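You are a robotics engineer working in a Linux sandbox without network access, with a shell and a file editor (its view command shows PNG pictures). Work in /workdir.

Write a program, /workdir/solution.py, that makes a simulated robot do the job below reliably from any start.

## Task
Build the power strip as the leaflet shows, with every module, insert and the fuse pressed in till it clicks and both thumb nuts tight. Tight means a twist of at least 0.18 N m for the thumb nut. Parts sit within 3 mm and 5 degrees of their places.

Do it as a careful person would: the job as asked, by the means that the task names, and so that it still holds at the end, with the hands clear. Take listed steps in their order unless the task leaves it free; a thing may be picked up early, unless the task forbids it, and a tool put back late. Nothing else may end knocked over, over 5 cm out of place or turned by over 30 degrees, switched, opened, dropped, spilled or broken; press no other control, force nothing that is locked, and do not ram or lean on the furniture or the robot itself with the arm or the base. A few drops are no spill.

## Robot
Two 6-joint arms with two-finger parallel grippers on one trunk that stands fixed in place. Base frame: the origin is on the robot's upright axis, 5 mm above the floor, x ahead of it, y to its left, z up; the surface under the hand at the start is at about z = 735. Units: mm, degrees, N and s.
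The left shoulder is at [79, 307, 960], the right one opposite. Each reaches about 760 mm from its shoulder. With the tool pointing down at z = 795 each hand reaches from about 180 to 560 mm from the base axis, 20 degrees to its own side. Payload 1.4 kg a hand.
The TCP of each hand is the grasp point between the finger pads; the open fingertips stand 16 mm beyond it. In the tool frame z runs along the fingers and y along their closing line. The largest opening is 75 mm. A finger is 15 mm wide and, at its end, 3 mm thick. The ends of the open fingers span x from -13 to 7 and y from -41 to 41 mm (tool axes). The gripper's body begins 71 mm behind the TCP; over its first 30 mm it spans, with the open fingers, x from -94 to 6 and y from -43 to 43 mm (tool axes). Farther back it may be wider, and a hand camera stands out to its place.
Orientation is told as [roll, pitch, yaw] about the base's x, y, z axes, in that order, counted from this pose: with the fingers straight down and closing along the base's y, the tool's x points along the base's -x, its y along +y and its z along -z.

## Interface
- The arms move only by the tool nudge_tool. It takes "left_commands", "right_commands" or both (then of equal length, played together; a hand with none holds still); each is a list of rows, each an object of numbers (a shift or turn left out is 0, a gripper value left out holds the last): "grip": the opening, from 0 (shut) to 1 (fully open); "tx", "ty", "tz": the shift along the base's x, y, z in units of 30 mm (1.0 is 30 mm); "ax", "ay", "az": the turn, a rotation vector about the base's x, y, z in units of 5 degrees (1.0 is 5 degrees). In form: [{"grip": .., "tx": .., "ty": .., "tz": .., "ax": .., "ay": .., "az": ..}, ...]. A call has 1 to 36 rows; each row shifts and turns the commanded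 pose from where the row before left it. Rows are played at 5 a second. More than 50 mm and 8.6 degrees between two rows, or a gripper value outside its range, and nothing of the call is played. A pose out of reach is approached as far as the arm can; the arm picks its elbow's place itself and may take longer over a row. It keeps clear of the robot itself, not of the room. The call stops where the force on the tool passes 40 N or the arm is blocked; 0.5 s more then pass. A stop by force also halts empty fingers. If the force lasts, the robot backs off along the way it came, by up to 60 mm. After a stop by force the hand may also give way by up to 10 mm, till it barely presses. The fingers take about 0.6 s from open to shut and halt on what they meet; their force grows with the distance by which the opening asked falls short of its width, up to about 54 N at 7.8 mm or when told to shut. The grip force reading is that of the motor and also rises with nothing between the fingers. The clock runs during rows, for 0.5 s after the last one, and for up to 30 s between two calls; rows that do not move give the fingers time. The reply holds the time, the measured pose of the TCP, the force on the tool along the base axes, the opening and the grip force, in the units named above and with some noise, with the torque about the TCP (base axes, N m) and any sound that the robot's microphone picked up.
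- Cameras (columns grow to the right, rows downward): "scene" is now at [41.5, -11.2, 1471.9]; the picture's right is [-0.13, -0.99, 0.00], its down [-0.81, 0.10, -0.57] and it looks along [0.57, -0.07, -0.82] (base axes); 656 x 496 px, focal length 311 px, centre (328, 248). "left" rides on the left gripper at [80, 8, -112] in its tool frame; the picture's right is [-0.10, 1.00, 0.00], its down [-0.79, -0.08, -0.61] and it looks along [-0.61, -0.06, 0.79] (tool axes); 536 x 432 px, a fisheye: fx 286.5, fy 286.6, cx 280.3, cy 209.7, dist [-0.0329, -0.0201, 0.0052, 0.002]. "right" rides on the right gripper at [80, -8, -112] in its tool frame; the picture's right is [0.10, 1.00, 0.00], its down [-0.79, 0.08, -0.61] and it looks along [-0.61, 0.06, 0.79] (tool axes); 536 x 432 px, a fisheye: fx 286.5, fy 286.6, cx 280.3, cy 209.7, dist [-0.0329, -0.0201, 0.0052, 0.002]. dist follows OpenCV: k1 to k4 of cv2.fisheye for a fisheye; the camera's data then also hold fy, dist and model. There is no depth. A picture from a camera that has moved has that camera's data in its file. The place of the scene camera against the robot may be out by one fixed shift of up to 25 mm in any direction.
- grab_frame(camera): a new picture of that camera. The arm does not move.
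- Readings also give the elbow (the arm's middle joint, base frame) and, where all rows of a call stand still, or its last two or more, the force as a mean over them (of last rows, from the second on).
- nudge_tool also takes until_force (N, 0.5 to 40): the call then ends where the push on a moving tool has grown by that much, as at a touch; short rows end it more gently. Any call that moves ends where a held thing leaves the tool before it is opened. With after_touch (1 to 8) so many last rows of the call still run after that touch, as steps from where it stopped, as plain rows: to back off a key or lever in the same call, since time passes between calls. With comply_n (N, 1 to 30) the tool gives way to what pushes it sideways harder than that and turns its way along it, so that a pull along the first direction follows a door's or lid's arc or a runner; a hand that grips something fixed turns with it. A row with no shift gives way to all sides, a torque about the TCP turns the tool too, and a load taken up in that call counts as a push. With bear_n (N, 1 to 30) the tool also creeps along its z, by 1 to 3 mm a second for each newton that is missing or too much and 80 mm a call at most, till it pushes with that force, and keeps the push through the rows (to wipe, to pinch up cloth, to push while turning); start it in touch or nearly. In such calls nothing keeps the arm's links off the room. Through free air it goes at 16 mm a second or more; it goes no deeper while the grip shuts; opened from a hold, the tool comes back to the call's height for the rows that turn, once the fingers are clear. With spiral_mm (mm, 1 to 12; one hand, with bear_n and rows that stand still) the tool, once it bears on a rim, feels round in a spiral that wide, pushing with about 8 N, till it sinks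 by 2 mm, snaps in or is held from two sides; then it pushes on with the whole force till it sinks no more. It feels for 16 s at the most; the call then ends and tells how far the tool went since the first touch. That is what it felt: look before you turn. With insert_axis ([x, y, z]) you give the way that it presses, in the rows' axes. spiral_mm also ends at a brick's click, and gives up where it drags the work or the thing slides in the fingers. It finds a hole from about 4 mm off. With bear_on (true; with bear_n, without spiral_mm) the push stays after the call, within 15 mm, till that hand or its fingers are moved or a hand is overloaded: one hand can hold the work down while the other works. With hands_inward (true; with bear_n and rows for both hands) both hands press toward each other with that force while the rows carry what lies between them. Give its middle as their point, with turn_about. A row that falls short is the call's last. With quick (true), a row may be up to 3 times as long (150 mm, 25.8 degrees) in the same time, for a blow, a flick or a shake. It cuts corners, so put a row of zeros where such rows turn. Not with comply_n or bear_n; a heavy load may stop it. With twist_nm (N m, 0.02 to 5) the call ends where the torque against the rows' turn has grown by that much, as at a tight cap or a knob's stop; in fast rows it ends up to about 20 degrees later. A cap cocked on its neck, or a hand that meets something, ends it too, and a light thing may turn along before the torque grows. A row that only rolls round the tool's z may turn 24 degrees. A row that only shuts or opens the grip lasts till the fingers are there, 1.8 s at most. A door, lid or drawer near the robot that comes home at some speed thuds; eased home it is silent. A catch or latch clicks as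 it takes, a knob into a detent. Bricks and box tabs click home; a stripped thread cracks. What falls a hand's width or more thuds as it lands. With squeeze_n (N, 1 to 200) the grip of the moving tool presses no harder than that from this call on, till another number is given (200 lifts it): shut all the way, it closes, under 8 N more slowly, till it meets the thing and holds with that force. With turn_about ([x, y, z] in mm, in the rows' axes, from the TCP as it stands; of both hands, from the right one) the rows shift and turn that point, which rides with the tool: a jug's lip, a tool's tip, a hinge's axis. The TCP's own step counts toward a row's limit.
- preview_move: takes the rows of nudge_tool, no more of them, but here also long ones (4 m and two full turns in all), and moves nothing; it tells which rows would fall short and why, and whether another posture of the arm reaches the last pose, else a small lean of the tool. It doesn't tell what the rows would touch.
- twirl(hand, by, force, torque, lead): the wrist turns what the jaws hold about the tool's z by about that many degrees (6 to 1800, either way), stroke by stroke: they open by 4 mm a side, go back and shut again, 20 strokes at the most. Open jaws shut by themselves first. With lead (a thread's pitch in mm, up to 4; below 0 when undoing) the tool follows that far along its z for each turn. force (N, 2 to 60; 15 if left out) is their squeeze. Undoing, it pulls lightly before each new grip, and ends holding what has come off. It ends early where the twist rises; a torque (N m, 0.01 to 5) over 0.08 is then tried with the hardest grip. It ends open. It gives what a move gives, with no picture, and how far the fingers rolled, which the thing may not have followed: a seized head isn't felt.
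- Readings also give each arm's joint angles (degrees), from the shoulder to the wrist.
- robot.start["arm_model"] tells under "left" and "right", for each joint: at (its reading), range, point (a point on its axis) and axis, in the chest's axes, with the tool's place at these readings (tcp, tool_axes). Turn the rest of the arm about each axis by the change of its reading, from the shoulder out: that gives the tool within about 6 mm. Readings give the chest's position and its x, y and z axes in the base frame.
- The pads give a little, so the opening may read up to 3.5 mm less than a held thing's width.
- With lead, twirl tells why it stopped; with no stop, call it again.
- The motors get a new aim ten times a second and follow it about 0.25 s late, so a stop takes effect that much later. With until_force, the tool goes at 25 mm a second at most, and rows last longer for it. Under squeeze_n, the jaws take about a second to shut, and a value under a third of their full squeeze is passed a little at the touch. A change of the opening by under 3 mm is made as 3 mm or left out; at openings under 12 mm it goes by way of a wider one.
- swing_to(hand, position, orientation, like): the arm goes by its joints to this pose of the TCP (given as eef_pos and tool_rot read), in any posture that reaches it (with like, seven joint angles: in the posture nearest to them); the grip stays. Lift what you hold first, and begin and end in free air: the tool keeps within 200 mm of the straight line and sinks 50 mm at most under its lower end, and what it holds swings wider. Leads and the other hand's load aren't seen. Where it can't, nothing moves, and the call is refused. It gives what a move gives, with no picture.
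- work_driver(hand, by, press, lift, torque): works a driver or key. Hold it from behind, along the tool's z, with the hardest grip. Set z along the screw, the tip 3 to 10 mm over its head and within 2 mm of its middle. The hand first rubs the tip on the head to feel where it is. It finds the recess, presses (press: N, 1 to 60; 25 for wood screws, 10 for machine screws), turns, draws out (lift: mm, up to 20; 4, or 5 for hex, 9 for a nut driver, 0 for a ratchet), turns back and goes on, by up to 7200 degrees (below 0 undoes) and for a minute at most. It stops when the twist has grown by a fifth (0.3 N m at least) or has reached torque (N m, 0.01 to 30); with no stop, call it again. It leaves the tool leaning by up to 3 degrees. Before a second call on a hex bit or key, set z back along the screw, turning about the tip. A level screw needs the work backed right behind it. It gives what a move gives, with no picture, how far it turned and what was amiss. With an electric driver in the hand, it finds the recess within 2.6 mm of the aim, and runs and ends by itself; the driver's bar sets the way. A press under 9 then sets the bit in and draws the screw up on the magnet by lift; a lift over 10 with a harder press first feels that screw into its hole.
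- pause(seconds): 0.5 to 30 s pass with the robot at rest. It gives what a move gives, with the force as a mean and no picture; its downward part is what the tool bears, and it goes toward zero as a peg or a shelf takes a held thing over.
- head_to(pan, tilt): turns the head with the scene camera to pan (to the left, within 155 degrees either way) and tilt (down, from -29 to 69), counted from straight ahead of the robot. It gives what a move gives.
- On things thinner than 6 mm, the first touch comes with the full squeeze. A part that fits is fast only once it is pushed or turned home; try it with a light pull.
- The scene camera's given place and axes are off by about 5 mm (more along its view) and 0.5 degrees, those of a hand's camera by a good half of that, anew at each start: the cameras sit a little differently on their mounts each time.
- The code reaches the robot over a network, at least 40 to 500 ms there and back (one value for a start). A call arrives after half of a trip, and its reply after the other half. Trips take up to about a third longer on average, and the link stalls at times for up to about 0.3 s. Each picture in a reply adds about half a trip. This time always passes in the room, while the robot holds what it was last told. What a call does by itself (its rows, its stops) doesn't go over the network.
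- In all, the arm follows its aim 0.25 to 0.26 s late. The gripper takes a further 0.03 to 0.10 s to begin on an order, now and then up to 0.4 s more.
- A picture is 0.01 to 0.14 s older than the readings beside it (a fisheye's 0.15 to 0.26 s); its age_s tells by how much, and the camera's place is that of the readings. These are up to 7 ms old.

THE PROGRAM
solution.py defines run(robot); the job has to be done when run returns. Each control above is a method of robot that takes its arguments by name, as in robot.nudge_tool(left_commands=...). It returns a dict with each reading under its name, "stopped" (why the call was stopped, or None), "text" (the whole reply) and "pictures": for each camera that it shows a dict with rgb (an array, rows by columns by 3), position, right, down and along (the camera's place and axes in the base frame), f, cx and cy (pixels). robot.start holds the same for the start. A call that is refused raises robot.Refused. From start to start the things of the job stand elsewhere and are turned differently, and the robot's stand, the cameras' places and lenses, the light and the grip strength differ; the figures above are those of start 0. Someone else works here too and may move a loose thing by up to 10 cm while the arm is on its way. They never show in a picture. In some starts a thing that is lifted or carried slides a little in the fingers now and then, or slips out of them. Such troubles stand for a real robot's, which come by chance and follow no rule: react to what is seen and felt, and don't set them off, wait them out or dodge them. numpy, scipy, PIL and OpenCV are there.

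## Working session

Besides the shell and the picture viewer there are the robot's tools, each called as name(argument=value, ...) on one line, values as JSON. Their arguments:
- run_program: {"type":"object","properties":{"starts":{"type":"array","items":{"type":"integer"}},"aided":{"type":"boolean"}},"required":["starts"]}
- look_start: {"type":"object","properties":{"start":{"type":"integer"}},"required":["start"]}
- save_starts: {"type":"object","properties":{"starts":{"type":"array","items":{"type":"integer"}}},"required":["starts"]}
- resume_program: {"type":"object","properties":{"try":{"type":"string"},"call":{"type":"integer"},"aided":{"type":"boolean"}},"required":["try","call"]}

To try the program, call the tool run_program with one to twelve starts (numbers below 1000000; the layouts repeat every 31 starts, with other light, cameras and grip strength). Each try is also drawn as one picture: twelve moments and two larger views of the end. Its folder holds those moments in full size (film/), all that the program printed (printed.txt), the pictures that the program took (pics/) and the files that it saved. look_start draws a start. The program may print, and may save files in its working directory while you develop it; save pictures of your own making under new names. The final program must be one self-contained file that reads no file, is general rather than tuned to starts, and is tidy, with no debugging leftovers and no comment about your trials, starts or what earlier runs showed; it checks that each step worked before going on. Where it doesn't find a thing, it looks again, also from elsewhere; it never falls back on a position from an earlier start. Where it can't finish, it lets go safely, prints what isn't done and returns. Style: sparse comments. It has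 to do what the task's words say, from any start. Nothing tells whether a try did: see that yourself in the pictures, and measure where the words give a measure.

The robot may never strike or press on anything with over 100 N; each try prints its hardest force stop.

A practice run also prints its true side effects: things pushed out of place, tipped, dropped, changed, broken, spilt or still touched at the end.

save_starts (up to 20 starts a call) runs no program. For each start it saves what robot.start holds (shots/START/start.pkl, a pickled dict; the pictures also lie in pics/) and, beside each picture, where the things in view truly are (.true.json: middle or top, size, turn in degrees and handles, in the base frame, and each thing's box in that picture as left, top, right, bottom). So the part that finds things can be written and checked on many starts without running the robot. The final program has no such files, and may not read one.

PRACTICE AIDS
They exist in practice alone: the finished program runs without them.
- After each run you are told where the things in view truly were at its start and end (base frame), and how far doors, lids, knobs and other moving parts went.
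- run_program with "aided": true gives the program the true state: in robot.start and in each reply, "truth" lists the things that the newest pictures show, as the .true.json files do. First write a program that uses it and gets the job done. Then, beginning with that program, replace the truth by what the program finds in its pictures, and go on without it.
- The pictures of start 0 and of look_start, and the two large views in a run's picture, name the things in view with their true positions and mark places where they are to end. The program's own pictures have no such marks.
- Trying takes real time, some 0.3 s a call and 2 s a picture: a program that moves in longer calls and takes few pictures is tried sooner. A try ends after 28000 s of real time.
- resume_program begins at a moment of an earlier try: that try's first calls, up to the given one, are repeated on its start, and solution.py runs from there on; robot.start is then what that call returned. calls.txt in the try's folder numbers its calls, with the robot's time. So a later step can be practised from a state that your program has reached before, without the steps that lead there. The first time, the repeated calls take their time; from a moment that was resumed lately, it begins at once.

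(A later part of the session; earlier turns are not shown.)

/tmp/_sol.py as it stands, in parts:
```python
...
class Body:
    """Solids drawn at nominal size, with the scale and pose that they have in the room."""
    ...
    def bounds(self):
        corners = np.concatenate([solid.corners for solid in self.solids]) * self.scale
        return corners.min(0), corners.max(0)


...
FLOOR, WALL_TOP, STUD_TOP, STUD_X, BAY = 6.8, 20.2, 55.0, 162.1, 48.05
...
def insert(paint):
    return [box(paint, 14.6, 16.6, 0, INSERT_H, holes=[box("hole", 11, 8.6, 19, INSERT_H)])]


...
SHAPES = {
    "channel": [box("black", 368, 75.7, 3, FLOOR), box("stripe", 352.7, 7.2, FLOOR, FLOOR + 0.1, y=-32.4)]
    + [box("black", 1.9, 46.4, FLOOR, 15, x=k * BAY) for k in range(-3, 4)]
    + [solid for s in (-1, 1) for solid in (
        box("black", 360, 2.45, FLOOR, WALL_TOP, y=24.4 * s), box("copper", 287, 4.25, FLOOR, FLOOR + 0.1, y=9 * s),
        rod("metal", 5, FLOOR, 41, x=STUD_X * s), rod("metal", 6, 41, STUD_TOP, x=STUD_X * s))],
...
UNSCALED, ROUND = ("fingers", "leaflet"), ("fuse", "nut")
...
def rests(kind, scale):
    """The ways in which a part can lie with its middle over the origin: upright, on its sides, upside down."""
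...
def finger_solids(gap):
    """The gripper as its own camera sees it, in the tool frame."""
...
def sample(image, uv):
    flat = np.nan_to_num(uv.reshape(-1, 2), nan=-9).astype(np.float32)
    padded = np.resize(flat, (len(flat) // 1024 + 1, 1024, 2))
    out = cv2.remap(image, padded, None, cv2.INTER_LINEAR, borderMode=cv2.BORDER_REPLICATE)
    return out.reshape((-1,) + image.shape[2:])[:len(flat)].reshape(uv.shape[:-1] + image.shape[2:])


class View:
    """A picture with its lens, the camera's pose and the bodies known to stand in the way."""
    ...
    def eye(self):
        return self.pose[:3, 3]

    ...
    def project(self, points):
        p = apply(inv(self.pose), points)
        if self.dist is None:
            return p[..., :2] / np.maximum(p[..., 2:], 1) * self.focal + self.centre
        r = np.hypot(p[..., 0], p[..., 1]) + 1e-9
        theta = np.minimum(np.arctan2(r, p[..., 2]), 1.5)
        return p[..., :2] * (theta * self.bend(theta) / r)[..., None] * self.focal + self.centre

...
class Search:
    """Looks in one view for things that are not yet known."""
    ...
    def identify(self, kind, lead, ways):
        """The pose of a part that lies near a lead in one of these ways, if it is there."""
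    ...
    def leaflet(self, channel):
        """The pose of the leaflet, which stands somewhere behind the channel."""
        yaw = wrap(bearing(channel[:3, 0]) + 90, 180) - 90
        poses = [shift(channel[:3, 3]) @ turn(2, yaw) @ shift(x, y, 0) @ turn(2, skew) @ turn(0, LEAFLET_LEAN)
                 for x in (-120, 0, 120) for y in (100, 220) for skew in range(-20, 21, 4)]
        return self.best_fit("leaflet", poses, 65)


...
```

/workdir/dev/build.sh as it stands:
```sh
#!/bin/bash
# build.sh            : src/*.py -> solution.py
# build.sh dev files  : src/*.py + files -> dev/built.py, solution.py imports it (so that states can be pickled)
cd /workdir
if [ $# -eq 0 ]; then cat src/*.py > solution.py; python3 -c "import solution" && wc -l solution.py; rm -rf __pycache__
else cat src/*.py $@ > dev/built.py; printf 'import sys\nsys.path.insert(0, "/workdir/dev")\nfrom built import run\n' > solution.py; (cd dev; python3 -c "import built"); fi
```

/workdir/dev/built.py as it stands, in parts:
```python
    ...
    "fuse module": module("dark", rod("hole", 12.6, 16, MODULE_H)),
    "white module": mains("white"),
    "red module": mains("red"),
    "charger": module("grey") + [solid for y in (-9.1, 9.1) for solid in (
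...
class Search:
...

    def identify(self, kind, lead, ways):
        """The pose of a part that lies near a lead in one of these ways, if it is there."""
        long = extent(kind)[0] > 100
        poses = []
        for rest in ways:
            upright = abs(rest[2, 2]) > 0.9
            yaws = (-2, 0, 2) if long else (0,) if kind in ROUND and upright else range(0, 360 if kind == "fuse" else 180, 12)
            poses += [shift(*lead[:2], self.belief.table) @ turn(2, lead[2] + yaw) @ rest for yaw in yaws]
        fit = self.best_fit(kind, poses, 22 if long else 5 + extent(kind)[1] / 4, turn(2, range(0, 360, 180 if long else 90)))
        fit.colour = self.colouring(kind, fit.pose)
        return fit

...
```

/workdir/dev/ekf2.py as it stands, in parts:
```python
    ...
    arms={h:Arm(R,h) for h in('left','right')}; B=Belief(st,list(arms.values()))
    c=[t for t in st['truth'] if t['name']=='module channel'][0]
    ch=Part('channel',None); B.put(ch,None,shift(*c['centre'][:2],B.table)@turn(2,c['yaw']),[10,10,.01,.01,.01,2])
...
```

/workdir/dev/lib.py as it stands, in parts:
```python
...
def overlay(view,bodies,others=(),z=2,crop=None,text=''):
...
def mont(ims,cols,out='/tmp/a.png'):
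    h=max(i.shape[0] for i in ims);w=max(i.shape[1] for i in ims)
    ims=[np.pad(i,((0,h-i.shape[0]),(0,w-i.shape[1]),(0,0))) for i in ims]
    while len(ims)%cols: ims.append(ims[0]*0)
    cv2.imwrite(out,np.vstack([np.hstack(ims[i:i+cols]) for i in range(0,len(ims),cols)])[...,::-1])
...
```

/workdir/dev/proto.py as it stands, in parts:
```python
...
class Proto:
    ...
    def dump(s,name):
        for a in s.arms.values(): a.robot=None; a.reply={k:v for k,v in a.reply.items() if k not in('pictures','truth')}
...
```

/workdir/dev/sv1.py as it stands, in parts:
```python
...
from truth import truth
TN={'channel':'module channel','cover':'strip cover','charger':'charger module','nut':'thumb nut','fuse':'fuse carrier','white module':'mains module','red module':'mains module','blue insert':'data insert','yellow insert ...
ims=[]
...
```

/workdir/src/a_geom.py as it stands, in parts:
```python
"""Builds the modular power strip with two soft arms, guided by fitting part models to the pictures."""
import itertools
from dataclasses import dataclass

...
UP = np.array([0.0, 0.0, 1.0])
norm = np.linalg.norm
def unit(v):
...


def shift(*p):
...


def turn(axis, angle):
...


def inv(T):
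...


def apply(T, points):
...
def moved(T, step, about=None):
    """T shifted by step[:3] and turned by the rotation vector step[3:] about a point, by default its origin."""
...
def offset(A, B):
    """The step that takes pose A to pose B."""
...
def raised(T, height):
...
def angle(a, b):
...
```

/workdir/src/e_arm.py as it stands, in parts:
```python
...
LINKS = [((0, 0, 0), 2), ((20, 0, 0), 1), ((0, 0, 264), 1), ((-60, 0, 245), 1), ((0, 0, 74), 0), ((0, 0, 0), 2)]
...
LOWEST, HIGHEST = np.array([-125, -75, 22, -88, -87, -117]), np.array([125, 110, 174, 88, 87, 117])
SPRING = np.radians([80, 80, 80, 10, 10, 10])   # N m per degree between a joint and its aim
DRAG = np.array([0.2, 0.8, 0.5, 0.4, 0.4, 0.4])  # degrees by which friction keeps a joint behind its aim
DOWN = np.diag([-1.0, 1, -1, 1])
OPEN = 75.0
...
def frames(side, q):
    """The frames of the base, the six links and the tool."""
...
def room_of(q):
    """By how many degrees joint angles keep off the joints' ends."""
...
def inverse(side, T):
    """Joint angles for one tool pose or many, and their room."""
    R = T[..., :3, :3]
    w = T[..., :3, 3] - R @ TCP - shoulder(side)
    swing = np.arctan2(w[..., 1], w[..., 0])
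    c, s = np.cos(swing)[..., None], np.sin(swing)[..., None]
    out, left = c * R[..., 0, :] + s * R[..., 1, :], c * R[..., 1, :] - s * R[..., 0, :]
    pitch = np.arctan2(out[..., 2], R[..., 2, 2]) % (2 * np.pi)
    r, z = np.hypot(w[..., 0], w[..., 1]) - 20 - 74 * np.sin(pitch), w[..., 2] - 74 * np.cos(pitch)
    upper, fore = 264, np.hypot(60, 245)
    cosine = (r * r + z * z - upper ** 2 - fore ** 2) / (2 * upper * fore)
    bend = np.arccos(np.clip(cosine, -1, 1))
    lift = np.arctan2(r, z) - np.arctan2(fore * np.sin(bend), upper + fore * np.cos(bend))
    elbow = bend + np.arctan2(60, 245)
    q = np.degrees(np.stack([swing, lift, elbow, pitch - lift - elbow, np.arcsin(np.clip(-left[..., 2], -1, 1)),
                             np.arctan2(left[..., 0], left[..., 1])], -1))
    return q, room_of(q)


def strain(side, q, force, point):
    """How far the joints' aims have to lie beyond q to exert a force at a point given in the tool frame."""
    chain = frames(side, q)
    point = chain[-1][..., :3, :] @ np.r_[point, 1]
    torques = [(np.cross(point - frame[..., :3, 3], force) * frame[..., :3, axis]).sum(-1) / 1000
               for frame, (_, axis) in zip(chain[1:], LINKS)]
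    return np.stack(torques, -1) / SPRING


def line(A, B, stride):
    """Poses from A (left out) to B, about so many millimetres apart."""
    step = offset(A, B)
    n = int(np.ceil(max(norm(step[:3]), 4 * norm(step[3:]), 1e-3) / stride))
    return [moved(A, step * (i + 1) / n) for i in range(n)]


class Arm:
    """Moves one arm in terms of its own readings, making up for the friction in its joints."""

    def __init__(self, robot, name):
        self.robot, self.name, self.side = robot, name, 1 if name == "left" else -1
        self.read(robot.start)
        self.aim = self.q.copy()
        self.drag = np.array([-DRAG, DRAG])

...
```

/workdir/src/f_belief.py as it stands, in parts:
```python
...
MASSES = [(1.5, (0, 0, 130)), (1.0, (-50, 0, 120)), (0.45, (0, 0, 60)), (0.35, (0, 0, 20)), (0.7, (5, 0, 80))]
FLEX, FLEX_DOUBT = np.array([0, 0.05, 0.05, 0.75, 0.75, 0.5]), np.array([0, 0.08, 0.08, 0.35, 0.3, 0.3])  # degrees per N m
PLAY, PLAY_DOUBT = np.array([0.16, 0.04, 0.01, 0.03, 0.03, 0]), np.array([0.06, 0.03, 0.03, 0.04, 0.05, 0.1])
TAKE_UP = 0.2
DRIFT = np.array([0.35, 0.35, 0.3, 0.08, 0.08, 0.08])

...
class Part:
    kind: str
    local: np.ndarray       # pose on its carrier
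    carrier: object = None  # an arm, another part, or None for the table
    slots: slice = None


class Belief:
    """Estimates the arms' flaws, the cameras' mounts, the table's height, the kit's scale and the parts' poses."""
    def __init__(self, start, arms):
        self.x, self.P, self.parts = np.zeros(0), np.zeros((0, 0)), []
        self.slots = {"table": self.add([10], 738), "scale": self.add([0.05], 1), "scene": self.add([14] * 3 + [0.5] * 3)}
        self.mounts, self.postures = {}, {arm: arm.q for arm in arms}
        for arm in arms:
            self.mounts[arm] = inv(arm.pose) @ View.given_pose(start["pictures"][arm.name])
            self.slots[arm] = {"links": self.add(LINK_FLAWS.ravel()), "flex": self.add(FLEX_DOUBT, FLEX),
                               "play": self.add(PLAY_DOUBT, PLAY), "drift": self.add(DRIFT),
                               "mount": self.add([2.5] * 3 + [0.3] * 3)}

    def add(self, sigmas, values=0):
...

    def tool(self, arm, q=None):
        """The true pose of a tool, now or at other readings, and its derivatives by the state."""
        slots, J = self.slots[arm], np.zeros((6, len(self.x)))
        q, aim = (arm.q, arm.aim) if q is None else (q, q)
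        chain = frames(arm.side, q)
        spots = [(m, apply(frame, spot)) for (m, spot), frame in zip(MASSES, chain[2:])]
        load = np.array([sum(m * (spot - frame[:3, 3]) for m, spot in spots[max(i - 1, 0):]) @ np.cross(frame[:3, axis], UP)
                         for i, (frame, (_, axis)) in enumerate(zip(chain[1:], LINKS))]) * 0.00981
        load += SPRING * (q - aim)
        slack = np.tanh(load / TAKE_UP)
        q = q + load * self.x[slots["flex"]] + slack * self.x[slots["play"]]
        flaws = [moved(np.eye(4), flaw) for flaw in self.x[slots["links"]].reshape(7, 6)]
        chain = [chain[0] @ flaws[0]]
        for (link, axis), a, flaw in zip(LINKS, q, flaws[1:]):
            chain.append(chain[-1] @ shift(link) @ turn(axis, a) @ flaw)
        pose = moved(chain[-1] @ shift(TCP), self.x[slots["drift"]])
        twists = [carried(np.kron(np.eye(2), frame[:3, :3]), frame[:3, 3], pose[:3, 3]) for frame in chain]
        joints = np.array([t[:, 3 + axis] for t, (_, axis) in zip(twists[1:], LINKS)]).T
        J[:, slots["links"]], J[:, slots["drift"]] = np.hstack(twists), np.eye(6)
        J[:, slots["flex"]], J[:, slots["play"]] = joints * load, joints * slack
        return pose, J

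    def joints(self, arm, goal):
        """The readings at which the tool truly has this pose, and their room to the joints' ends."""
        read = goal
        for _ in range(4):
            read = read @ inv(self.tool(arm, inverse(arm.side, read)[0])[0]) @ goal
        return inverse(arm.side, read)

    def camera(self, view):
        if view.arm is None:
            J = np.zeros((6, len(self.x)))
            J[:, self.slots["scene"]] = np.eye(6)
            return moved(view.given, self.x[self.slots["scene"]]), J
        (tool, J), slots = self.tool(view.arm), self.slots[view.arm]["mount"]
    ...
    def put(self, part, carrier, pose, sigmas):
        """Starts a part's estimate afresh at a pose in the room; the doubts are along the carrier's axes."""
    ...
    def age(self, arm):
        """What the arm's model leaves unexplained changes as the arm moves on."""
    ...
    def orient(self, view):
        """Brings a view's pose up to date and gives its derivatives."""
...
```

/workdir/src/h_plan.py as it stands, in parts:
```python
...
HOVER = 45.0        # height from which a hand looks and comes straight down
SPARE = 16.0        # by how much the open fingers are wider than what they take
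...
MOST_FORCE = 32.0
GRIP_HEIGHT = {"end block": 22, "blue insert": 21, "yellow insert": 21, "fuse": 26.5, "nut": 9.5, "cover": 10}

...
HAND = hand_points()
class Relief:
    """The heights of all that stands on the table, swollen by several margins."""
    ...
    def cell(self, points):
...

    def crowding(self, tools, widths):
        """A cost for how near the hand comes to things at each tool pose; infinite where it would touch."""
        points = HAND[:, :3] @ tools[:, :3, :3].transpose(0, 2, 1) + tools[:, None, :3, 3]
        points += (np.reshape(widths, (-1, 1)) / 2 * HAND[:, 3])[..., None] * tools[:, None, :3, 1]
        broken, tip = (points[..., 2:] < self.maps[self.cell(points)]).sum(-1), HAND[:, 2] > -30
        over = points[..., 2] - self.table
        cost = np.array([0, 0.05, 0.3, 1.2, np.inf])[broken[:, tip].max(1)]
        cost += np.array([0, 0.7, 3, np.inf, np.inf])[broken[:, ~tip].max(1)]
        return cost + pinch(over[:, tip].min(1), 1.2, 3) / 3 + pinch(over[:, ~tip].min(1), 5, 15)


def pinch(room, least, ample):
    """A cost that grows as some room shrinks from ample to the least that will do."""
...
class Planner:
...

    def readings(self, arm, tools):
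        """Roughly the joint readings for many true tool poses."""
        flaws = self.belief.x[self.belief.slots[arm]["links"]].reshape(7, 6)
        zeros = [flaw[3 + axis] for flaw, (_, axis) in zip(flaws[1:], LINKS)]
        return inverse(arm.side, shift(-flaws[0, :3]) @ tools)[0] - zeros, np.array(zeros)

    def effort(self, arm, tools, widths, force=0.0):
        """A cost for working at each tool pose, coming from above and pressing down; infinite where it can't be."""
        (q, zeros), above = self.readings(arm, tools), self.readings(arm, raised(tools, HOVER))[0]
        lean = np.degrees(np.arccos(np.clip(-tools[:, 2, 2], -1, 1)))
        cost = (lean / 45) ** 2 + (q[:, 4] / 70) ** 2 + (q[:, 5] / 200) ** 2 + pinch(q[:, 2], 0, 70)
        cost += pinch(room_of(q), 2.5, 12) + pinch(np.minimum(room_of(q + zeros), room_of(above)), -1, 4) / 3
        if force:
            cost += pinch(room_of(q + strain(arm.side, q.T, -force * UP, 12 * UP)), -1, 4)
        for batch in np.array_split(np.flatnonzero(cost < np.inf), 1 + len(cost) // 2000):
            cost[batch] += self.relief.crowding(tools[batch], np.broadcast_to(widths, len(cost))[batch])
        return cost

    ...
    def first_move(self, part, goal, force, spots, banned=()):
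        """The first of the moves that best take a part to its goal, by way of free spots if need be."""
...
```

View /tmp/a.png

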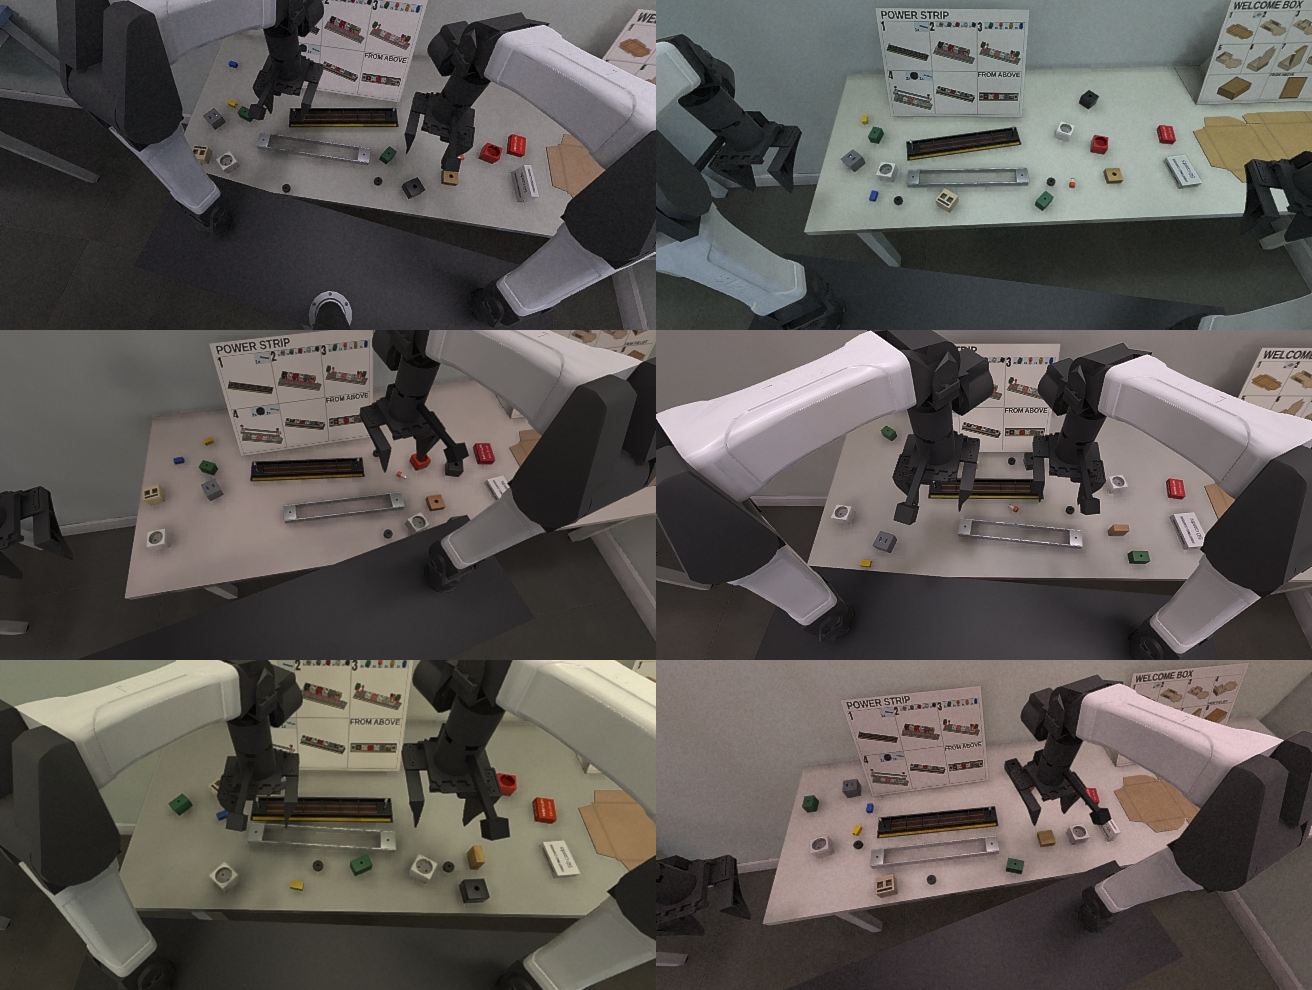

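```bash
cd /workdir && python3 - <<'EOF'
import re
p='/workdir/src/f_belief.py'; s=open(p).read()
a=s.index("FLEX, FLEX_DOUBT"); b=s.index("DRIFT = np")
s=s[:a]+'''FLEX = np.array([0.05, 0.045, 0.04, 0.4, 0.7, 0.65])    # degrees per N m between a link and its motor
PLAY = np.array([0.14, 0.09, 0.09, 0.1, 0.1, 0.06])
'''+s[b:]
s=s.replace('self.add(FLEX_DOUBT, FLEX)','self.add(0.03 + FLEX / 3, FLEX)').replace('self.add(PLAY_DOUBT, PLAY)','self.add([0.05] * 6, PLAY)')
s=s.replace('''    def tool(self, arm, q=None):
        """The true pose of a tool, now or at other readings, and its derivatives by the state."""''','''    def tool(self, arm, q=None, ahead=0):
        """A tool's true pose and its derivatives by the state: now, or at readings with the aims so far ahead."""''')
s=s.replace("q, aim = (arm.q, arm.aim) if q is None else (q, q)","q, ahead = (arm.q, arm.aim - arm.q) if q is None else (q, ahead)")
s=s.replace("load += SPRING * (q - aim)","load -= SPRING * ahead").replace("load / TAKE_UP","load / 0.2")
s=s.replace("def joints(self, arm, goal):","def joints(self, arm, goal, ahead=0):").replace("self.tool(arm, inverse(arm.side, read)[0])[0]","self.tool(arm, inverse(arm.side, read)[0], ahead)[0]")
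s=s.replace('''        """The readings at which the tool truly has this pose, and their room to the joints' ends."""''','''        """The readings at which the tool truly has this pose."""''').replace("        return inverse(arm.side, read)\n","""        return inverse(arm.side, read)

    def main_flaws(self, arm):
        \"\"\"The shift of an arm's base and the zeros of its joints, which will do for planning.\"\"\"
        flaws = self.x[self.slots[arm]["links"]].reshape(7, 6)
        return shift(flaws[0, :3]), np.array([flaw[3 + axis] for flaw, (_, axis) in zip(flaws[1:], LINKS)])
""").replace("inverse(arm.side, read)[0]","inverse(arm.side, read)")
open(p,'w').write(s)

p='/workdir/src/e_arm.py'; s=open(p).read()
s=s.replace('"""Joint angles for one tool pose or many, and their room."""','"""Joint angles for one tool pose or many."""')
s=s.replace('''    q = np.degrees(np.stack([swing, lift, elbow, pitch - lift - elbow, np.arcsin(np.clip(-left[..., 2], -1, 1)),
                             np.arctan2(left[..., 0], left[..., 1])], -1))
    return q, room_of(q)
''','''    return np.degrees(np.stack([swing, lift, elbow, pitch - lift - elbow, np.arcsin(np.clip(-left[..., 2], -1, 1)),
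                                np.arctan2(left[..., 0], left[..., 1])], -1))
''')
a=s.index("def strain"); b=s.index("def line")
s=s[:a]+'''def jacobian(side, q, point):
    """The step of a point, given in the tool frame, for one degree of each joint."""
    chain = frames(side, q)
    point = chain[-1][..., :3, :] @ np.r_[point, 1]
    columns = [(np.radians(np.cross(frame[..., :3, axis], point - frame[..., :3, 3])), frame[..., :3, axis])
               for frame, (_, axis) in zip(chain[1:], LINKS)]
    return np.stack([np.concatenate(column, -1) for column in columns], -1)


def strain(side, q, point, force, torque=(0, 0, 0)):
    """How far the joints' aims have to lie beyond q to exert a force and a torque at a point of the tool."""
    return np.r_[np.degrees(force) / 1000, torque] @ jacobian(side, q, point) / SPRING


'''+s[b:]
a=s.index("class Arm:")
s=s[:a]+'''class Trouble(Exception):
    """Something has failed that another attempt may put right."""


class Arm:
    """Moves one arm in terms of its own readings, making up for the friction in its joints."""

    def __init__(self, robot, name):
        self.robot, self.name, self.side = robot, name, 1 if name == "left" else -1
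        self.read(robot.start)
        self.aim, self.drag = self.q, np.array([-DRAG, DRAG])

    def read(self, reply):
        pose = shift(reply[self.name + "_eef_pos"])
        pose[:3, :3] = Rotation.from_euler("xyz", reply[self.name + "_tool_rot"], degrees=True).as_matrix()
        self.reply, self.pose = reply, pose @ DOWN
        self.q, self.gap = inverse(self.side, self.pose), reply[self.name + "_finger_gap"]
        self.heard = str(reply.get("heard") or "")

    def play(self, aims=(), gap=None, rest=1, **options):
        """Sends the joints' aims, one to a row."""
        rows = []
        for aim in np.clip(np.reshape(aims, (-1, 6)), LOWEST, HIGHEST):
            for n in itertools.count(1):
                poses = frames(self.side, np.linspace(self.aim, aim, n + 1).T)[-1]
                steps = np.array([offset(a, b) for a, b in zip(poses, poses[1:])])
                if norm(steps[:, :3], axis=1).max() < 48 and norm(steps[:, 3:], axis=1).max() < 8.4:
                    break
            rows += [dict(zip(("tx", "ty", "tz", "ax", "ay", "az"), map(float, step / [30, 30, 30, 5, 5, 5])))
                     for step in steps]
            self.aim = aim
        rows += [{} for _ in range(rest)]
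        if gap is not None:
            rows[0]["grip"] = float(np.clip(gap / OPEN, 0, 1))
        for first in range(0, len(rows), 36):
            self.read(self.robot.nudge_tool(**{self.name + "_commands": rows[first:first + 36]}, **options))
            complaint = self.reply["stopped"] or [self.reply[key] for key in self.reply if "out of reach" in key]
            if complaint:
                self.reset_aim()
                raise Trouble(f"the {self.name} arm stopped short: {complaint}")

    def reset_aim(self):
        """After a stop the robot's aim is unknown; a swing to where the hand is makes it known again."""
        pose = {"position": self.reply[self.name + "_eef_pos"], "orientation": self.reply[self.name + "_tool_rot"]}
        self.aim = self.q
        with contextlib.suppress(self.robot.Refused):
            self.read(self.robot.swing_to(hand=self.name, **pose))

    def lead(self, path):
        """Aims that run ahead of a path of joint angles by the drag of each joint."""
        aims, ahead, last = [], self.aim - self.q, self.q
        for q in path:
            ahead = np.where(q - last > 0.02, self.drag[1], np.where(q - last < -0.02, self.drag[0], ahead))
            last = np.where(np.abs(q - last) > 0.02, q, last)
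            aims.append(last + ahead)
        return np.array(aims)

    def trim(self, change):
        """A small move in free air, which also shows how large the drag is at present."""
        self.play(np.linspace(self.aim, self.lead([self.q + change])[0], 3)[1:])
        for drag, usual, moving in zip(self.drag, (-DRAG, DRAG), (change < -0.02, change > 0.02)):
            drag += moving * 0.6 * (np.clip(self.aim - self.q, usual - 1, usual + 1) - drag)

    def relax(self):
        self.play(np.linspace(self.aim, self.q, 4)[1:])


'''
open(p,'w').write(s)
p='/workdir/src/a_geom.py'; s=open(p).read(); s=s.replace("import itertools\n","import contextlib\nimport itertools\n"); open(p,'w').write(s)
p='/workdir/src/h_plan.py'; s=open(p).read()
a=s.index("    def readings"); b=s.index("    def effort")
s=s[:a]+s[b:]
s=s.replace("        (q, zeros), above = self.readings(arm, tools), self.readings(arm, raised(tools, HOVER))[0]\n","        base, zeros = self.belief.main_flaws(arm)\n        q, above = (inverse(arm.side, inv(base) @ raised(tools, height)) - zeros for height in (0, HOVER))\n")
s=s.replace("strain(arm.side, q.T, -force * UP, 12 * UP)","strain(arm.side, q.T, 12 * UP, -force * UP)")
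s=s.replace('''    def crowding(self''','''    def clearance(self, tools, points):
        """How high a set of points that rides with the tool stays over everything, at each tool pose."""
        points = points @ tools[:, :3, :3].transpose(0, 2, 1) + tools[:, None, :3, 3]
        return (points[..., 2] - np.maximum(self.maps[self.cell(points)][..., -1], self.table + self.MARGINS[-1])).min(1)

    def crowding(self''')
open(p,'w').write(s)
EOF
cat > src/i_rig.py <<'EOF'
# ---------------------------------------------------------------- moving and looking

SUBSETS = np.array(list(itertools.product((0, 1), repeat=6)))[1:]
JERK = np.array([0.06, 0.15, 0.25, 0.12, 0.1, 0.1])     # degrees by which a joint misses a small move


class Rig:
    """Moves the hands and what they hold to true poses, and keeps the belief up to date."""

    def __init__(self, robot):
        self.robot, self.arms = robot, [Arm(robot, name) for name in ("left", "right")]
        self.belief, self.channel = Belief(robot.start, self.arms), Part("channel")
        self.clutter, self.tabletop, self.parked = [], None, set()

    def tool(self, arm):
        return self.belief.tool(arm)[0]

    def load(self, arm):
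        return next((part for part in self.belief.parts if part.carrier is arm), None)

    def relief(self, *without):
        lumps = list(self.clutter)
        for part in self.belief.parts:
            body = self.belief.body(part)
            if part.kind == "leaflet":
                lumps += [apply(body.pose, [(x, y + up, z) for x in (-215, 215) for up, z in ((0, 5), (40, -40))])
                          for y in range(0, 320, 15)]
            elif part not in without and part.carrier not in self.arms:
                lumps += [apply(body.pose, solid.corners * body.scale) for solid in body.solids]
        return Relief(self.belief.table, lumps)

    def bulk(self, arm):
        """Points on a hand and its load, in the tool frame."""
        points, load = HAND[:, :3] + np.outer(HAND[:, 3], [0, OPEN / 2, 0]), self.load(arm)
        if load:
            lattice = [np.linspace(lo, hi, 2 + int((hi - lo) / 25)) for lo, hi in zip(*self.belief.body(load).bounds())]
            points = np.r_[points, apply(load.local, list(itertools.product(*lattice)))]
        return points

    def park(self, arm):
        if arm not in self.parked:
            self.cross(arm, inverse(arm.side, shift(250, 480 * arm.side, 980) @ turn(2, 40 * arm.side) @ DOWN))
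            self.parked.add(arm)

    def travel(self, arm, tool, **options):
        self.park(self.arms[arm is self.arms[0]])
        self.parked.discard(arm)
        self.cross(arm, self.belief.joints(arm, tool), **options)

    def cross(self, arm, goal, **options):
        """Swings all joints to a goal, lifting the arm at the shoulder as far as it takes to clear everything."""
        goal, (base, zeros) = np.clip(goal, LOWEST, HIGHEST), self.belief.main_flaws(arm)
        relief, bulk, t, ways = self.relief(), self.bulk(arm), np.linspace(0, 1, 60)[:, None], []
        for lift, fold in itertools.product((0, 5, 10, 16, 24, 34), (0, 0.8)):
            path = arm.q + (goal - arm.q) * (1 - np.cos(np.pi * t)) / 2 + np.sin(np.pi * t) * lift * np.array([0, -1, fold, 0, 0, 0])
            path = np.clip(path, LOWEST, HIGHEST)
            tools = base @ frames(arm.side, (path + zeros).T)[-1]
            room = relief.clearance(tools, bulk)
            wanted = np.minimum(*(room[end] - 4 + 0.3 * norm(tools[:, :3, 3] - tools[end, :3, 3], axis=1) for end in (0, -1)))
            ways.append((np.maximum(np.minimum(wanted, 30) - room, 0).max() + 0.2 * lift + fold, path))
        path = min(ways, key=lambda way: way[0])[1]
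        rows = 2 + int(np.abs(np.diff(path, axis=0) / [5, 5, 5, 7, 7, 7]).sum(0).max())
        arm.drag = np.array([-DRAG, DRAG])
        arm.play(arm.lead(path[np.linspace(0, len(path) - 1, rows + 1).round().astype(int)[1:]]), **options)

    def glide(self, arm, tool, stride=8, **options):
        """Goes straight to a true tool pose."""
        poses, ahead = line(self.tool(arm), tool, stride), np.clip(arm.aim - arm.q, -DRAG, DRAG)
        for _ in range(2):
            path = [self.belief.joints(arm, pose, ahead) for pose in poses]
            ahead = arm.lead(path)[-1] - path[-1]
        arm.play(arm.lead(path), **options)

    def settle(self, arm, tool, tolerances, frame=np.eye(4), tries=6):
        """Trims a pose, with as few joints as will do, till a frame on the tool is within these tolerances."""
        for _ in range(tries):
            miss = offset(self.tool(arm) @ frame, tool @ frame) / tolerances
            if np.abs(miss).max() < 1:
                return
            J = jacobian(arm.side, arm.q, frame[:3, 3]) / np.reshape(tolerances, (6, 1))
            changes = np.linalg.pinv(J * SUBSETS[:, None]) @ miss
            change = changes[(norm(changes @ J.T - miss, axis=1) ** 2 + SUBSETS @ norm(J * JERK, axis=0) ** 2).argmin()]
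            ahead = arm.lead([arm.q + change])[0] - arm.q - change
            arm.trim(change + (self.belief.joints(arm, self.tool(arm), ahead) - arm.q) * (np.abs(change) > 0.02))

    def bear(self, arm, tool, point, force, torque=0.0, rows=2, **options):
        """Holds a true tool pose while it pushes at a point of the tool, and twists about the vertical."""
        ahead = strain(arm.side, arm.q + self.belief.main_flaws(arm)[1], point, force, torque * UP)
        ahead += np.clip(3 * ahead, -DRAG, DRAG)
        arm.play(np.linspace(arm.aim, self.belief.joints(arm, tool, ahead) + ahead, rows + 1)[1:], **options)

    def picture(self, arm=None):
        camera = arm.name if arm else "scene"
        view = View(self.robot.grab_frame(camera=camera)["pictures"][camera], arm)
        if arm:
            self.belief.age(arm)
        return view

    def look(self, arm, *parts):
        """Takes a picture and learns from the channel and these parts; gives those that are where they should be."""
        view = self.picture(arm)
        fits = {part: self.belief.measure(view, part, 0.6) for part in (self.channel, *parts)}
        return [part for part, fit in fits.items() if fit and fit.good]

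    def viewpoint(self, arm, spot, distance, tried=()):
        """A tool pose from which the hand's camera has a steep view of a spot, unlike those already tried."""
        tools = np.array([turn(2, yaw) @ turn(1, tilt) @ turn(0, roll) @ DOWN for yaw in range(-180, 180, 15)
                          for tilt in range(-60, 41, 10) for roll in (-15, 0, 15)])
        sight, (base, zeros) = unit([-0.36, 0, 1]), self.belief.main_flaws(arm)
        tools = shift(spot) @ tools @ shift(-self.belief.mounts[arm][:3, 3] - distance * sight)
        q = inverse(arm.side, inv(base) @ tools) - zeros
        cost = 8 * (1 + tools[:, 2, :3] @ sight) + np.abs(q - arm.q).max(1) / 300 + np.abs(q[:, 4:]).sum(1) / 300
        cost += pinch(room_of(q), 1, 6) + pinch(self.relief().clearance(tools, self.bulk(arm)), 5, 30)
        for other in tried:
            cost += 2 * np.exp(np.einsum("iab,ab->i", tools[:, :3, :3], other[:3, :3]) - 3) ** 2
        if cost.min() == np.inf:
            raise Trouble(f"the {self.side_name(arm)} hand can't look at {np.round(spot)}")
        return tools[cost.argmin()]

    def calibrate(self, arm):
        """Learns an arm's flaws by looking at the channel from several sides."""
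        tried = []
        for along, distance in ((110, 330), (60, 290), (150, 260), (20, 260), (140, 250), (90, 250)):
            channel = self.belief.pose(self.channel)
            spot = apply(channel, (along * np.sign(channel[1, 0]) * arm.side, 0, 0))
            tried.append(self.viewpoint(arm, spot, distance, tried))
            self.travel(arm, tried[-1], gap=OPEN - 8 * len(tried), rest=2)
            view = self.picture(arm)
            self.belief.measure(view, Part("fingers", np.eye(4), arm), 0.85)
            self.belief.measure(view, self.channel)


EOF
sed -i 's/self.side_name(arm)/arm.name/' src/i_rig.py
sed -i 's/    local: np.ndarray       # pose on its carrier/    local: np.ndarray = None    # pose on its carrier/; s/    carrier: object = None  # an arm/    carrier: object = None      # an arm/' src/f_belief.py
cat > src/k_job.py <<'EOF'
# ---------------------------------------------------------------- handling

ROUGH, FINE = np.array([1.0, 1.0, 1.2, 2, 2, 2]), np.array([0.35, 0.35, 1.5, 1, 1, 0.8])


class Handling(Rig):
    """Takes parts up, puts them down and regrasps them."""

    def free_spots(self, relief):
        """Some well spread places on the table with room around them."""
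        places = np.array(list(itertools.product(range(220, 640, 10), range(-450, 450, 10))), float)
        merit = 3 * np.minimum(relief.room[relief.cell(places)], 60) - 0.1 * norm(places - [380, 0], axis=1)
        spots, apart = [], np.full(len(places), 150.0)
        for _ in range(12):
            spots.append(places[(merit + apart).argmax()])
            apart = np.minimum(apart, norm(places - spots[-1], axis=1))
        return spots

    def plan(self, part, goal, force):
        relief = self.relief(part)
        return Planner(self.belief, self.arms, relief).first_move(part, goal, force, self.free_spots(relief))

    def take(self, part, move):
        arm, belief = move.arm, self.belief
        self.travel(arm, raised(belief.pose(part) @ move.grasp, HOVER), gap=move.width + SPARE, rest=2)
        if part not in self.look(arm, part):
            raise Trouble(f"the {part.kind} isn't where it was")
        tool = belief.pose(part) @ move.grasp
        self.glide(arm, raised(tool, 8))
        self.glide(arm, tool, 3)
        self.settle(arm, tool, ROUGH, shift(0, 0, 12), 3)
        arm.play(gap=0, rest=4)
        if abs(arm.gap + 0.65 - move.width) > 2:
            raise Trouble(f"the fingers missed the {part.kind}")
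        tool, ideal = self.tool(arm), inv(move.grasp)
        error = offset(np.eye(4), inv(tool) @ belief.pose(part) @ move.grasp) * [1, 0, 1, 0, 1, 0]
        belief.put(part, arm, tool @ moved(np.eye(4), error) @ ideal, [0.7, 0.3, 0.7, 0.6, 1.2, 0.6])
        self.glide(arm, raised(tool, HOVER + 15), 12, rest=2)
        self.look(arm, part)

    def carry(self, part, pose, stride=6, tolerances=None, **options):
        arm, tool = part.carrier, pose @ inv(part.local)
        self.glide(arm, tool, stride, **options)
        if tolerances is not None:
            self.settle(arm, tool, tolerances, part.local)

    def let_go(self, part, carrier, spare=SPARE):
        arm = part.carrier
        arm.relax()
        self.belief.put(part, carrier, self.belief.pose(part), [1, 1, 1.5, 1.5, 1.5, 2])
        arm.play(gap=arm.gap + spare, rest=3)
        self.glide(arm, raised(self.tool(arm), HOVER), rest=2)

    def put_down(self, part, pose):
        arm = part.carrier
        self.travel(arm, raised(pose, HOVER) @ inv(part.local), rest=2)
        self.look(arm, part)
        self.carry(part, raised(pose, 4), 8, ROUGH * [3, 3, 2, 1, 1, 1])
        self.carry(part, raised(pose, -2), 2)
        self.let_go(part, None)
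        self.belief.put(part, None, shift(*self.belief.pose(part)[:2, 3] - pose[:2, 3], 0) @ pose, [2, 2, 0.02, 0.02, 0.02, 3])
        if part not in self.look(arm, part):
            raise Trouble(f"the {part.kind} didn't stay where it was put")

    def fetch(self, kind, goal, force):
        """Gets a part of this kind into a hand, held so that it can go to its goal."""
        for _ in range(5):
            moves = [(self.plan(part, goal, force), part) for part in self.belief.parts if part.kind == kind and not part.carrier]
            if not any(move for move, _ in moves):
                raise Trouble(f"there is no way to grasp the {kind}")
            move, part = min((pair for pair in moves if pair[0]), key=lambda pair: pair[0].cost)
            self.take(part, move)
            if move.final:
                return part, inv(goal) @ move.target
            self.put_down(part, move.target)
        raise Trouble(f"the {kind} can't be turned the right way")


EOF
cat > dev/harness.py <<'EOF'
# ======================= dev harness
import pickle, time, traceback, os, sys
np.set_printoptions(precision=2,suppress=True,linewidth=200)
KIND={'module channel':'channel','strip cover':'cover','charger module':'charger','thumb nut':'nut','fuse carrier':'fuse'}
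LOGF=None; VIEWS=[]; TRUTH=[]
def fmt(x):
    if isinstance(x,(np.ndarray,list,tuple)): return '['+' '.join(fmt(v) for v in x)+']'
    if isinstance(x,(float,np.floating)): return '%.1f'%x
    if isinstance(x,Part): return x.kind
    if isinstance(x,Arm): return x.name
    return str(x)
def log(*a):
    global LOGF
    LOGF=LOGF or open('log.txt','w'); print(*map(fmt,a),file=LOGF,flush=True)
class Proxy:
    def __init__(s,r,n=0): s.r=r; s.n=n; s.start=r.start; s.Refused=r.Refused
    def __getattr__(s,k):
        def f(**kw):
            s.n+=1; out=getattr(s.r,k)(**kw)
            if out.get('truth'): TRUTH[:]=out['truth']
            x={k:v for k,v in out.items() if v and not k.startswith(('left_','right_','chest','head')) and k not in('t','text','truth','pictures')}
            if x: log('   !call',s.n,k,x)
            return out
        return f
def flush_view():
    if VIEWS:
        n,pic,view,ms,gap=VIEWS.pop(); os.makedirs('v',exist_ok=True)
        pickle.dump(dict(pic={**pic,'rgb':cv2.imencode('.png',np.asarray(pic['rgb']))[1]},ms=ms,gap=gap),open(f'v/{n}.pkl','wb'))
_measure=Belief.measure
def measure(self,view,part,*a,**k):
    f=_measure(self,view,part,*a,**k)
    if f and VIEWS and VIEWS[0][2] is view:
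        self.orient(view); VIEWS[0][3].append((part.kind,self.pose(part),self.scale,view.pose,view.arm and self.tool(view.arm)[0],[(p.kind,self.pose(p)) for p in self.parts if p is not part]))
        log('     see',VIEWS[0][0],part.kind,'%.2f'%f.share,int(f.count),'s%.0f'%f.surprise,'' if f.good else 'BAD')
    return f
Belief.measure=measure
_vinit=View.__init__
def vinit(self,picture,arm=None):
    _vinit(self,picture,arm)
    if ROBOT: flush_view(); VIEWS.append((ROBOT.n,picture,self,[],arm and arm.gap))
View.__init__=vinit; ROBOT=None
def traced(cls,name,before=None,after=None):
    if not hasattr(cls,name): return
    f=getattr(cls,name)
    def g(self,*a,**k):
        n=ROBOT.n if ROBOT else 0
        if before and ROBOT: log(ROBOT.n,name,*before(self,*a,**k))
        out=f(self,*a,**k)
        if after and ROBOT: log('  ',ROBOT.n,name,f'({ROBOT.n-n})',*after(self,out,*a,**k))
        return out
    setattr(cls,name,g)
def lean(T): return angle(-T[:3,2],UP)*np.sign(-T[2,0] or 1)
traced(Rig,'settle',after=lambda s,o,arm,tool,tol,frame=np.eye(4),*a,**k:[offset(tool@frame,s.tool(arm)@frame)])
traced(Handling,'take',before=lambda s,p,m:[p,m.arm,'at',s.belief.pose(p)[:3,3],'w',m.width,'lean',lean(s.belief.pose(p)@m.grasp),'->',lean(m.target@m.grasp),m.target[:3,3],'final' if m.final else 'stage',m.cost],
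   after=lambda s,o,p,m:['gap',m.arm.gap,'inhand',offset(np.eye(4),p.local@m.grasp)])
def truth_near(p):
    if TRUTH: t=min(TRUTH,key=lambda t:norm(np.array(t['centre'])-p)); return {k:v for k,v in t.items() if k!='size'}
def checkpoint(job,name):
    job.robot=None
    for a in job.arms: a.robot=None; a.reply={k:v for k,v in a.reply.items() if k not in('pictures','truth')}
    pickle.dump((job,ROBOT.n),open(f'c{ROBOT.n}.pkl','wb')); log('== CHECKPOINT',ROBOT.n,name,'%.0fs'%(time.time()-T0),'cpu %.0f'%time.process_time()); job.robot=ROBOT
    for a in job.arms: a.robot=ROBOT
def begin(robot,cls,state=None):
    global ROBOT,T0
    ROBOT=Proxy(robot); T0=time.time()
    if not state: return cls(ROBOT)
    job,ROBOT.n=pickle.load(open(f'/workdir/runs/{state}.pkl','rb')); job.robot=ROBOT; job.__class__=cls
    for a in job.arms: a.robot=ROBOT
    return job
def aided_census(job):
    B=job.belief
    for a in job.arms: job.park(a)
    job.robot.head_to(pan=0,tilt=55); v=job.picture(); Tr=list(TRUTH)
    c=[t for t in Tr if t['name']=='module channel'][0]; B.put(job.channel,None,shift(*c['centre'][:2],B.table)@turn(2,c['yaw']),[3,3,.02,.02,.02,1]); B.measure(v,job.channel,.4)
    S=Search(B,v); f=S.leaflet(B.pose(job.channel)); B.put(Part('leaflet'),None,raised(f.pose,B.table-f.pose[2,3]),[5,5,.05,.05,.05,1])
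    for a in job.arms: job.calibrate(a)
    B.orient(v)
    for t in Tr:
        k=KIND.get(t['name'],t['name']); c=np.array(t['centre']); rgb=sample(v.rgb,v.project(c[None]))[0]
        if k=='mains module': k='red module' if rgb[0]>1.6*rgb[1] else 'white module'
        if k=='data insert': k='blue insert' if rgb[2]>rgb[0] else 'yellow insert'
        if k=='fuse block': job.clutter.append(c+np.array([(x,y,25) for x in(-30,30) for y in(-30,30)]))
        if k not in SHAPES or k=='channel': continue
        P=shift(c[0],c[1],B.table)@turn(2,t['yaw']); p=Part(k)
        if t['tilt']>45:
            arm=job.arms[int(c[1]<0)]; job.travel(arm,job.viewpoint(arm,c,240),rest=2,gap=75); h=job.picture(arm); B.measure(h,job.channel)
            f=Search(B,h).identify(k,np.r_[c[:2],0],rests(k,B.scale)[1:3]); P=f.pose; log('identify',k,f.share*100,f.colour*100,P[:3,2])
        B.put(p,None,P,[3,3,.02,.02,.02,2])
EOF
cat > dev/e5.py <<'EOF'
def state(job,part,goal,tag): log('  ',ROBOT.n,tag,offset(np.eye(4),inv(goal)@job.belief.pose(part)),part.carrier.heard if isinstance(part.carrier,Arm) else '')
def put_in(job,kind,host,x,z,mouth,heights,forces,plan_h=0,dx=0):
    B=job.belief; seat=lambda:B.pose(host)@shift(np.array([x,0,z])*B.scale)
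    part,twin=job.fetch(kind,raised(seat(),plan_h),28 if forces else 0); arm=part.carrier; goal=lambda:seat()@twin
    job.travel(arm,raised(goal(),mouth+30)@inv(part.local),rest=2); job.look(arm,*({host,part}-{job.channel}))
    job.carry(part,raised(goal(),mouth+4),6,FINE); arm.play(rest=1); job.look(arm,*({host,part}-{job.channel})); job.settle(arm,raised(goal(),mouth+4)@inv(part.local),FINE,part.local)
    for h in heights: job.carry(part,raised(goal(),h),2); state(job,part,goal(),f'h{h}')
    for F in forces:
        h=(B.pose(part)-goal())[2,3]; job.bear(arm,raised(goal(),h)@inv(part.local),part.local[:3,3],-F*UP); state(job,part,goal(),f'F{F}')
        if arm.heard: break
    arm.play(rest=1); job.look(arm,*({host,part}-{job.channel})); state(job,part,goal(),'seen'); arm.relax(); state(job,part,goal(),'relaxed')
    job.let_go(part,host,8); job.look(arm,*({host,part}-{job.channel})); state(job,part,goal(),'released'); log(truth_near(B.pose(part)[:3,3]+15*UP))
    checkpoint(job,kind); return part
FS=(3,6,9,12,15,18,21,24,28)
def run(robot):
    job=begin(robot,Handling)
    try:
        aided_census(job); checkpoint(job,'census')
        for i,k in enumerate(('fuse module','white module','red module','white module','charger','data module')):
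            put_in(job,k,job.channel,(i-2.5)*BAY,FLOOR,38,(28,17,10,4),FS)
    except Exception: log(traceback.format_exc())
    flush_view()
EOF
cat > dev/sv.py <<'EOF'
# sv.py RUN[_startS] call[r|f] ... : overlays of logged views (r raw crop, f full frame, F full raw)
import sys; sys.path.insert(0,'/workdir/dev')
from lib import *
r=sys.argv[1]; d=glob.glob(f'/workdir/runs/{int(r.split("_")[0]):03d}_start{r.split("_")[1] if "_" in r else "*"}')[0]; ims=[]
for i in sys.argv[2:]:
    D=pickle.load(open(f'{d}/v/{int(i.rstrip("rfFzZ"))}.pkl','rb')); D['pic']['rgb']=cv2.imdecode(D['pic']['rgb'],1); v=View(D['pic']); bs=[];oth=[]
    if D['ms']:
        k,P,S,v.pose,tool,others=D['ms'][-1]; v.screens=[Body(finger_solids(D['gap']),tool)] if D['gap'] is not None else []
        allb=[(k,P)]+others; seen=[m for m in D['ms']]
        for k,P in allb:
            if k=='fingers': continue
            (bs if any(m[0]==k and norm(m[1][:3,3]-P[:3,3])<8 for m in seen) else oth).append(Body(SHAPES[k],P,1 if k in UNSCALED else S))
    c=i[-1]; z,crop=(1.2,None) if c in 'fF' else (3.5,(215,110,355,250)) if c in 'zZ' else (1.7,(130,50,430,330))
    ims.append(overlay(v,[] if c in 'rFZ' else bs,oth,z=z,crop=crop,text=i))
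mont(ims,min(2 if ims[0].shape[1]>600 else 3,len(ims)))
EOF
dev/build.sh dev/harness.py dev/e5.py
```

```text
(no output)
```

run_program(starts=[2], aided=true)

```text
start 2: the program ran to its end; ended at 326 s after 177 calls; force stops 0; side effects: none; picture: runs/016_start2/film.png
truly, at the start (base frame, mm): module channel middle [435.0, -65.0, 763.0], turned -92.0 degrees; end block middle [237.0, -70.0, 750.0], turned -121.0 degrees; end block middle [520.0, -215.0, 750.0], turned 8.0 degrees; strip cover middle [334.0, -71.0, 745.0], turned -92.0 degrees; fuse module middle [379.0, -460.0, 753.0], turned 89.0 degrees; mains module middle [416.0, 206.0, 753.0], turned 113.0 degrees; mains module middle [381.0, -365.0, 753.0], turned -127.0 degrees; mains module middle [574.0, -387.0, 753.0], turned -44.0 degrees; charger module middle [498.0, 366.0, 753.0], turned 141.0 degrees; data module middle [389.0, 335.0, 753.0], turned -58.0 degrees; data insert middle [520.0, 107.0, 741.0], turned -79.0 degrees; data insert middle [601.0, 238.0, 741.0], turned 22.0 degrees; fuse carrier middle [239.0, -279.0, 742.0], turned 123.0 degrees; thumb nut middle [513.0, -74.0, 741.0], turned 145.0 degrees; thumb nut middle [250.0, -221.0, 741.0], turned -104.0 degrees; fuse block middle [287.0, -398.0, 744.0], turned -93.0 degrees
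truly, at the end (base frame, mm): module channel middle [435.0, -65.0, 763.0], turned -92.0 degrees; end block middle [237.0, -70.0, 750.0], turned -121.0 degrees; end block middle [520.0, -215.0, 750.0], turned 8.0 degrees; strip cover middle [334.0, -71.0, 745.0], turned -92.0 degrees; fuse module middle [443.0, 65.0, 767.0], turned -92.0 degrees; mains module middle [438.0, 13.0, 759.0], turned 88.0 degrees; mains module middle [436.0, -43.0, 764.0], turned -92.0 degrees; mains module middle [574.0, -387.0, 753.0], turned -44.0 degrees; charger module middle [498.0, 366.0, 753.0], turned 141.0 degrees; data module middle [389.0, 335.0, 753.0], turned -58.0 degrees; data insert middle [520.0, 107.0, 741.0], turned -79.0 degrees; data insert middle [601.0, 238.0, 741.0], turned 22.0 degrees; fuse carrier middle [239.0, -279.0, 742.0], turned 123.0 degrees; thumb nut middle [513.0, -74.0, 741.0], turned 145.0 degrees; thumb nut middle [250.0, -221.0, 741.0], turned -104.0 degrees; paper clips middle [418.0, -609.0, 744.0], turned -13.0 degrees
```

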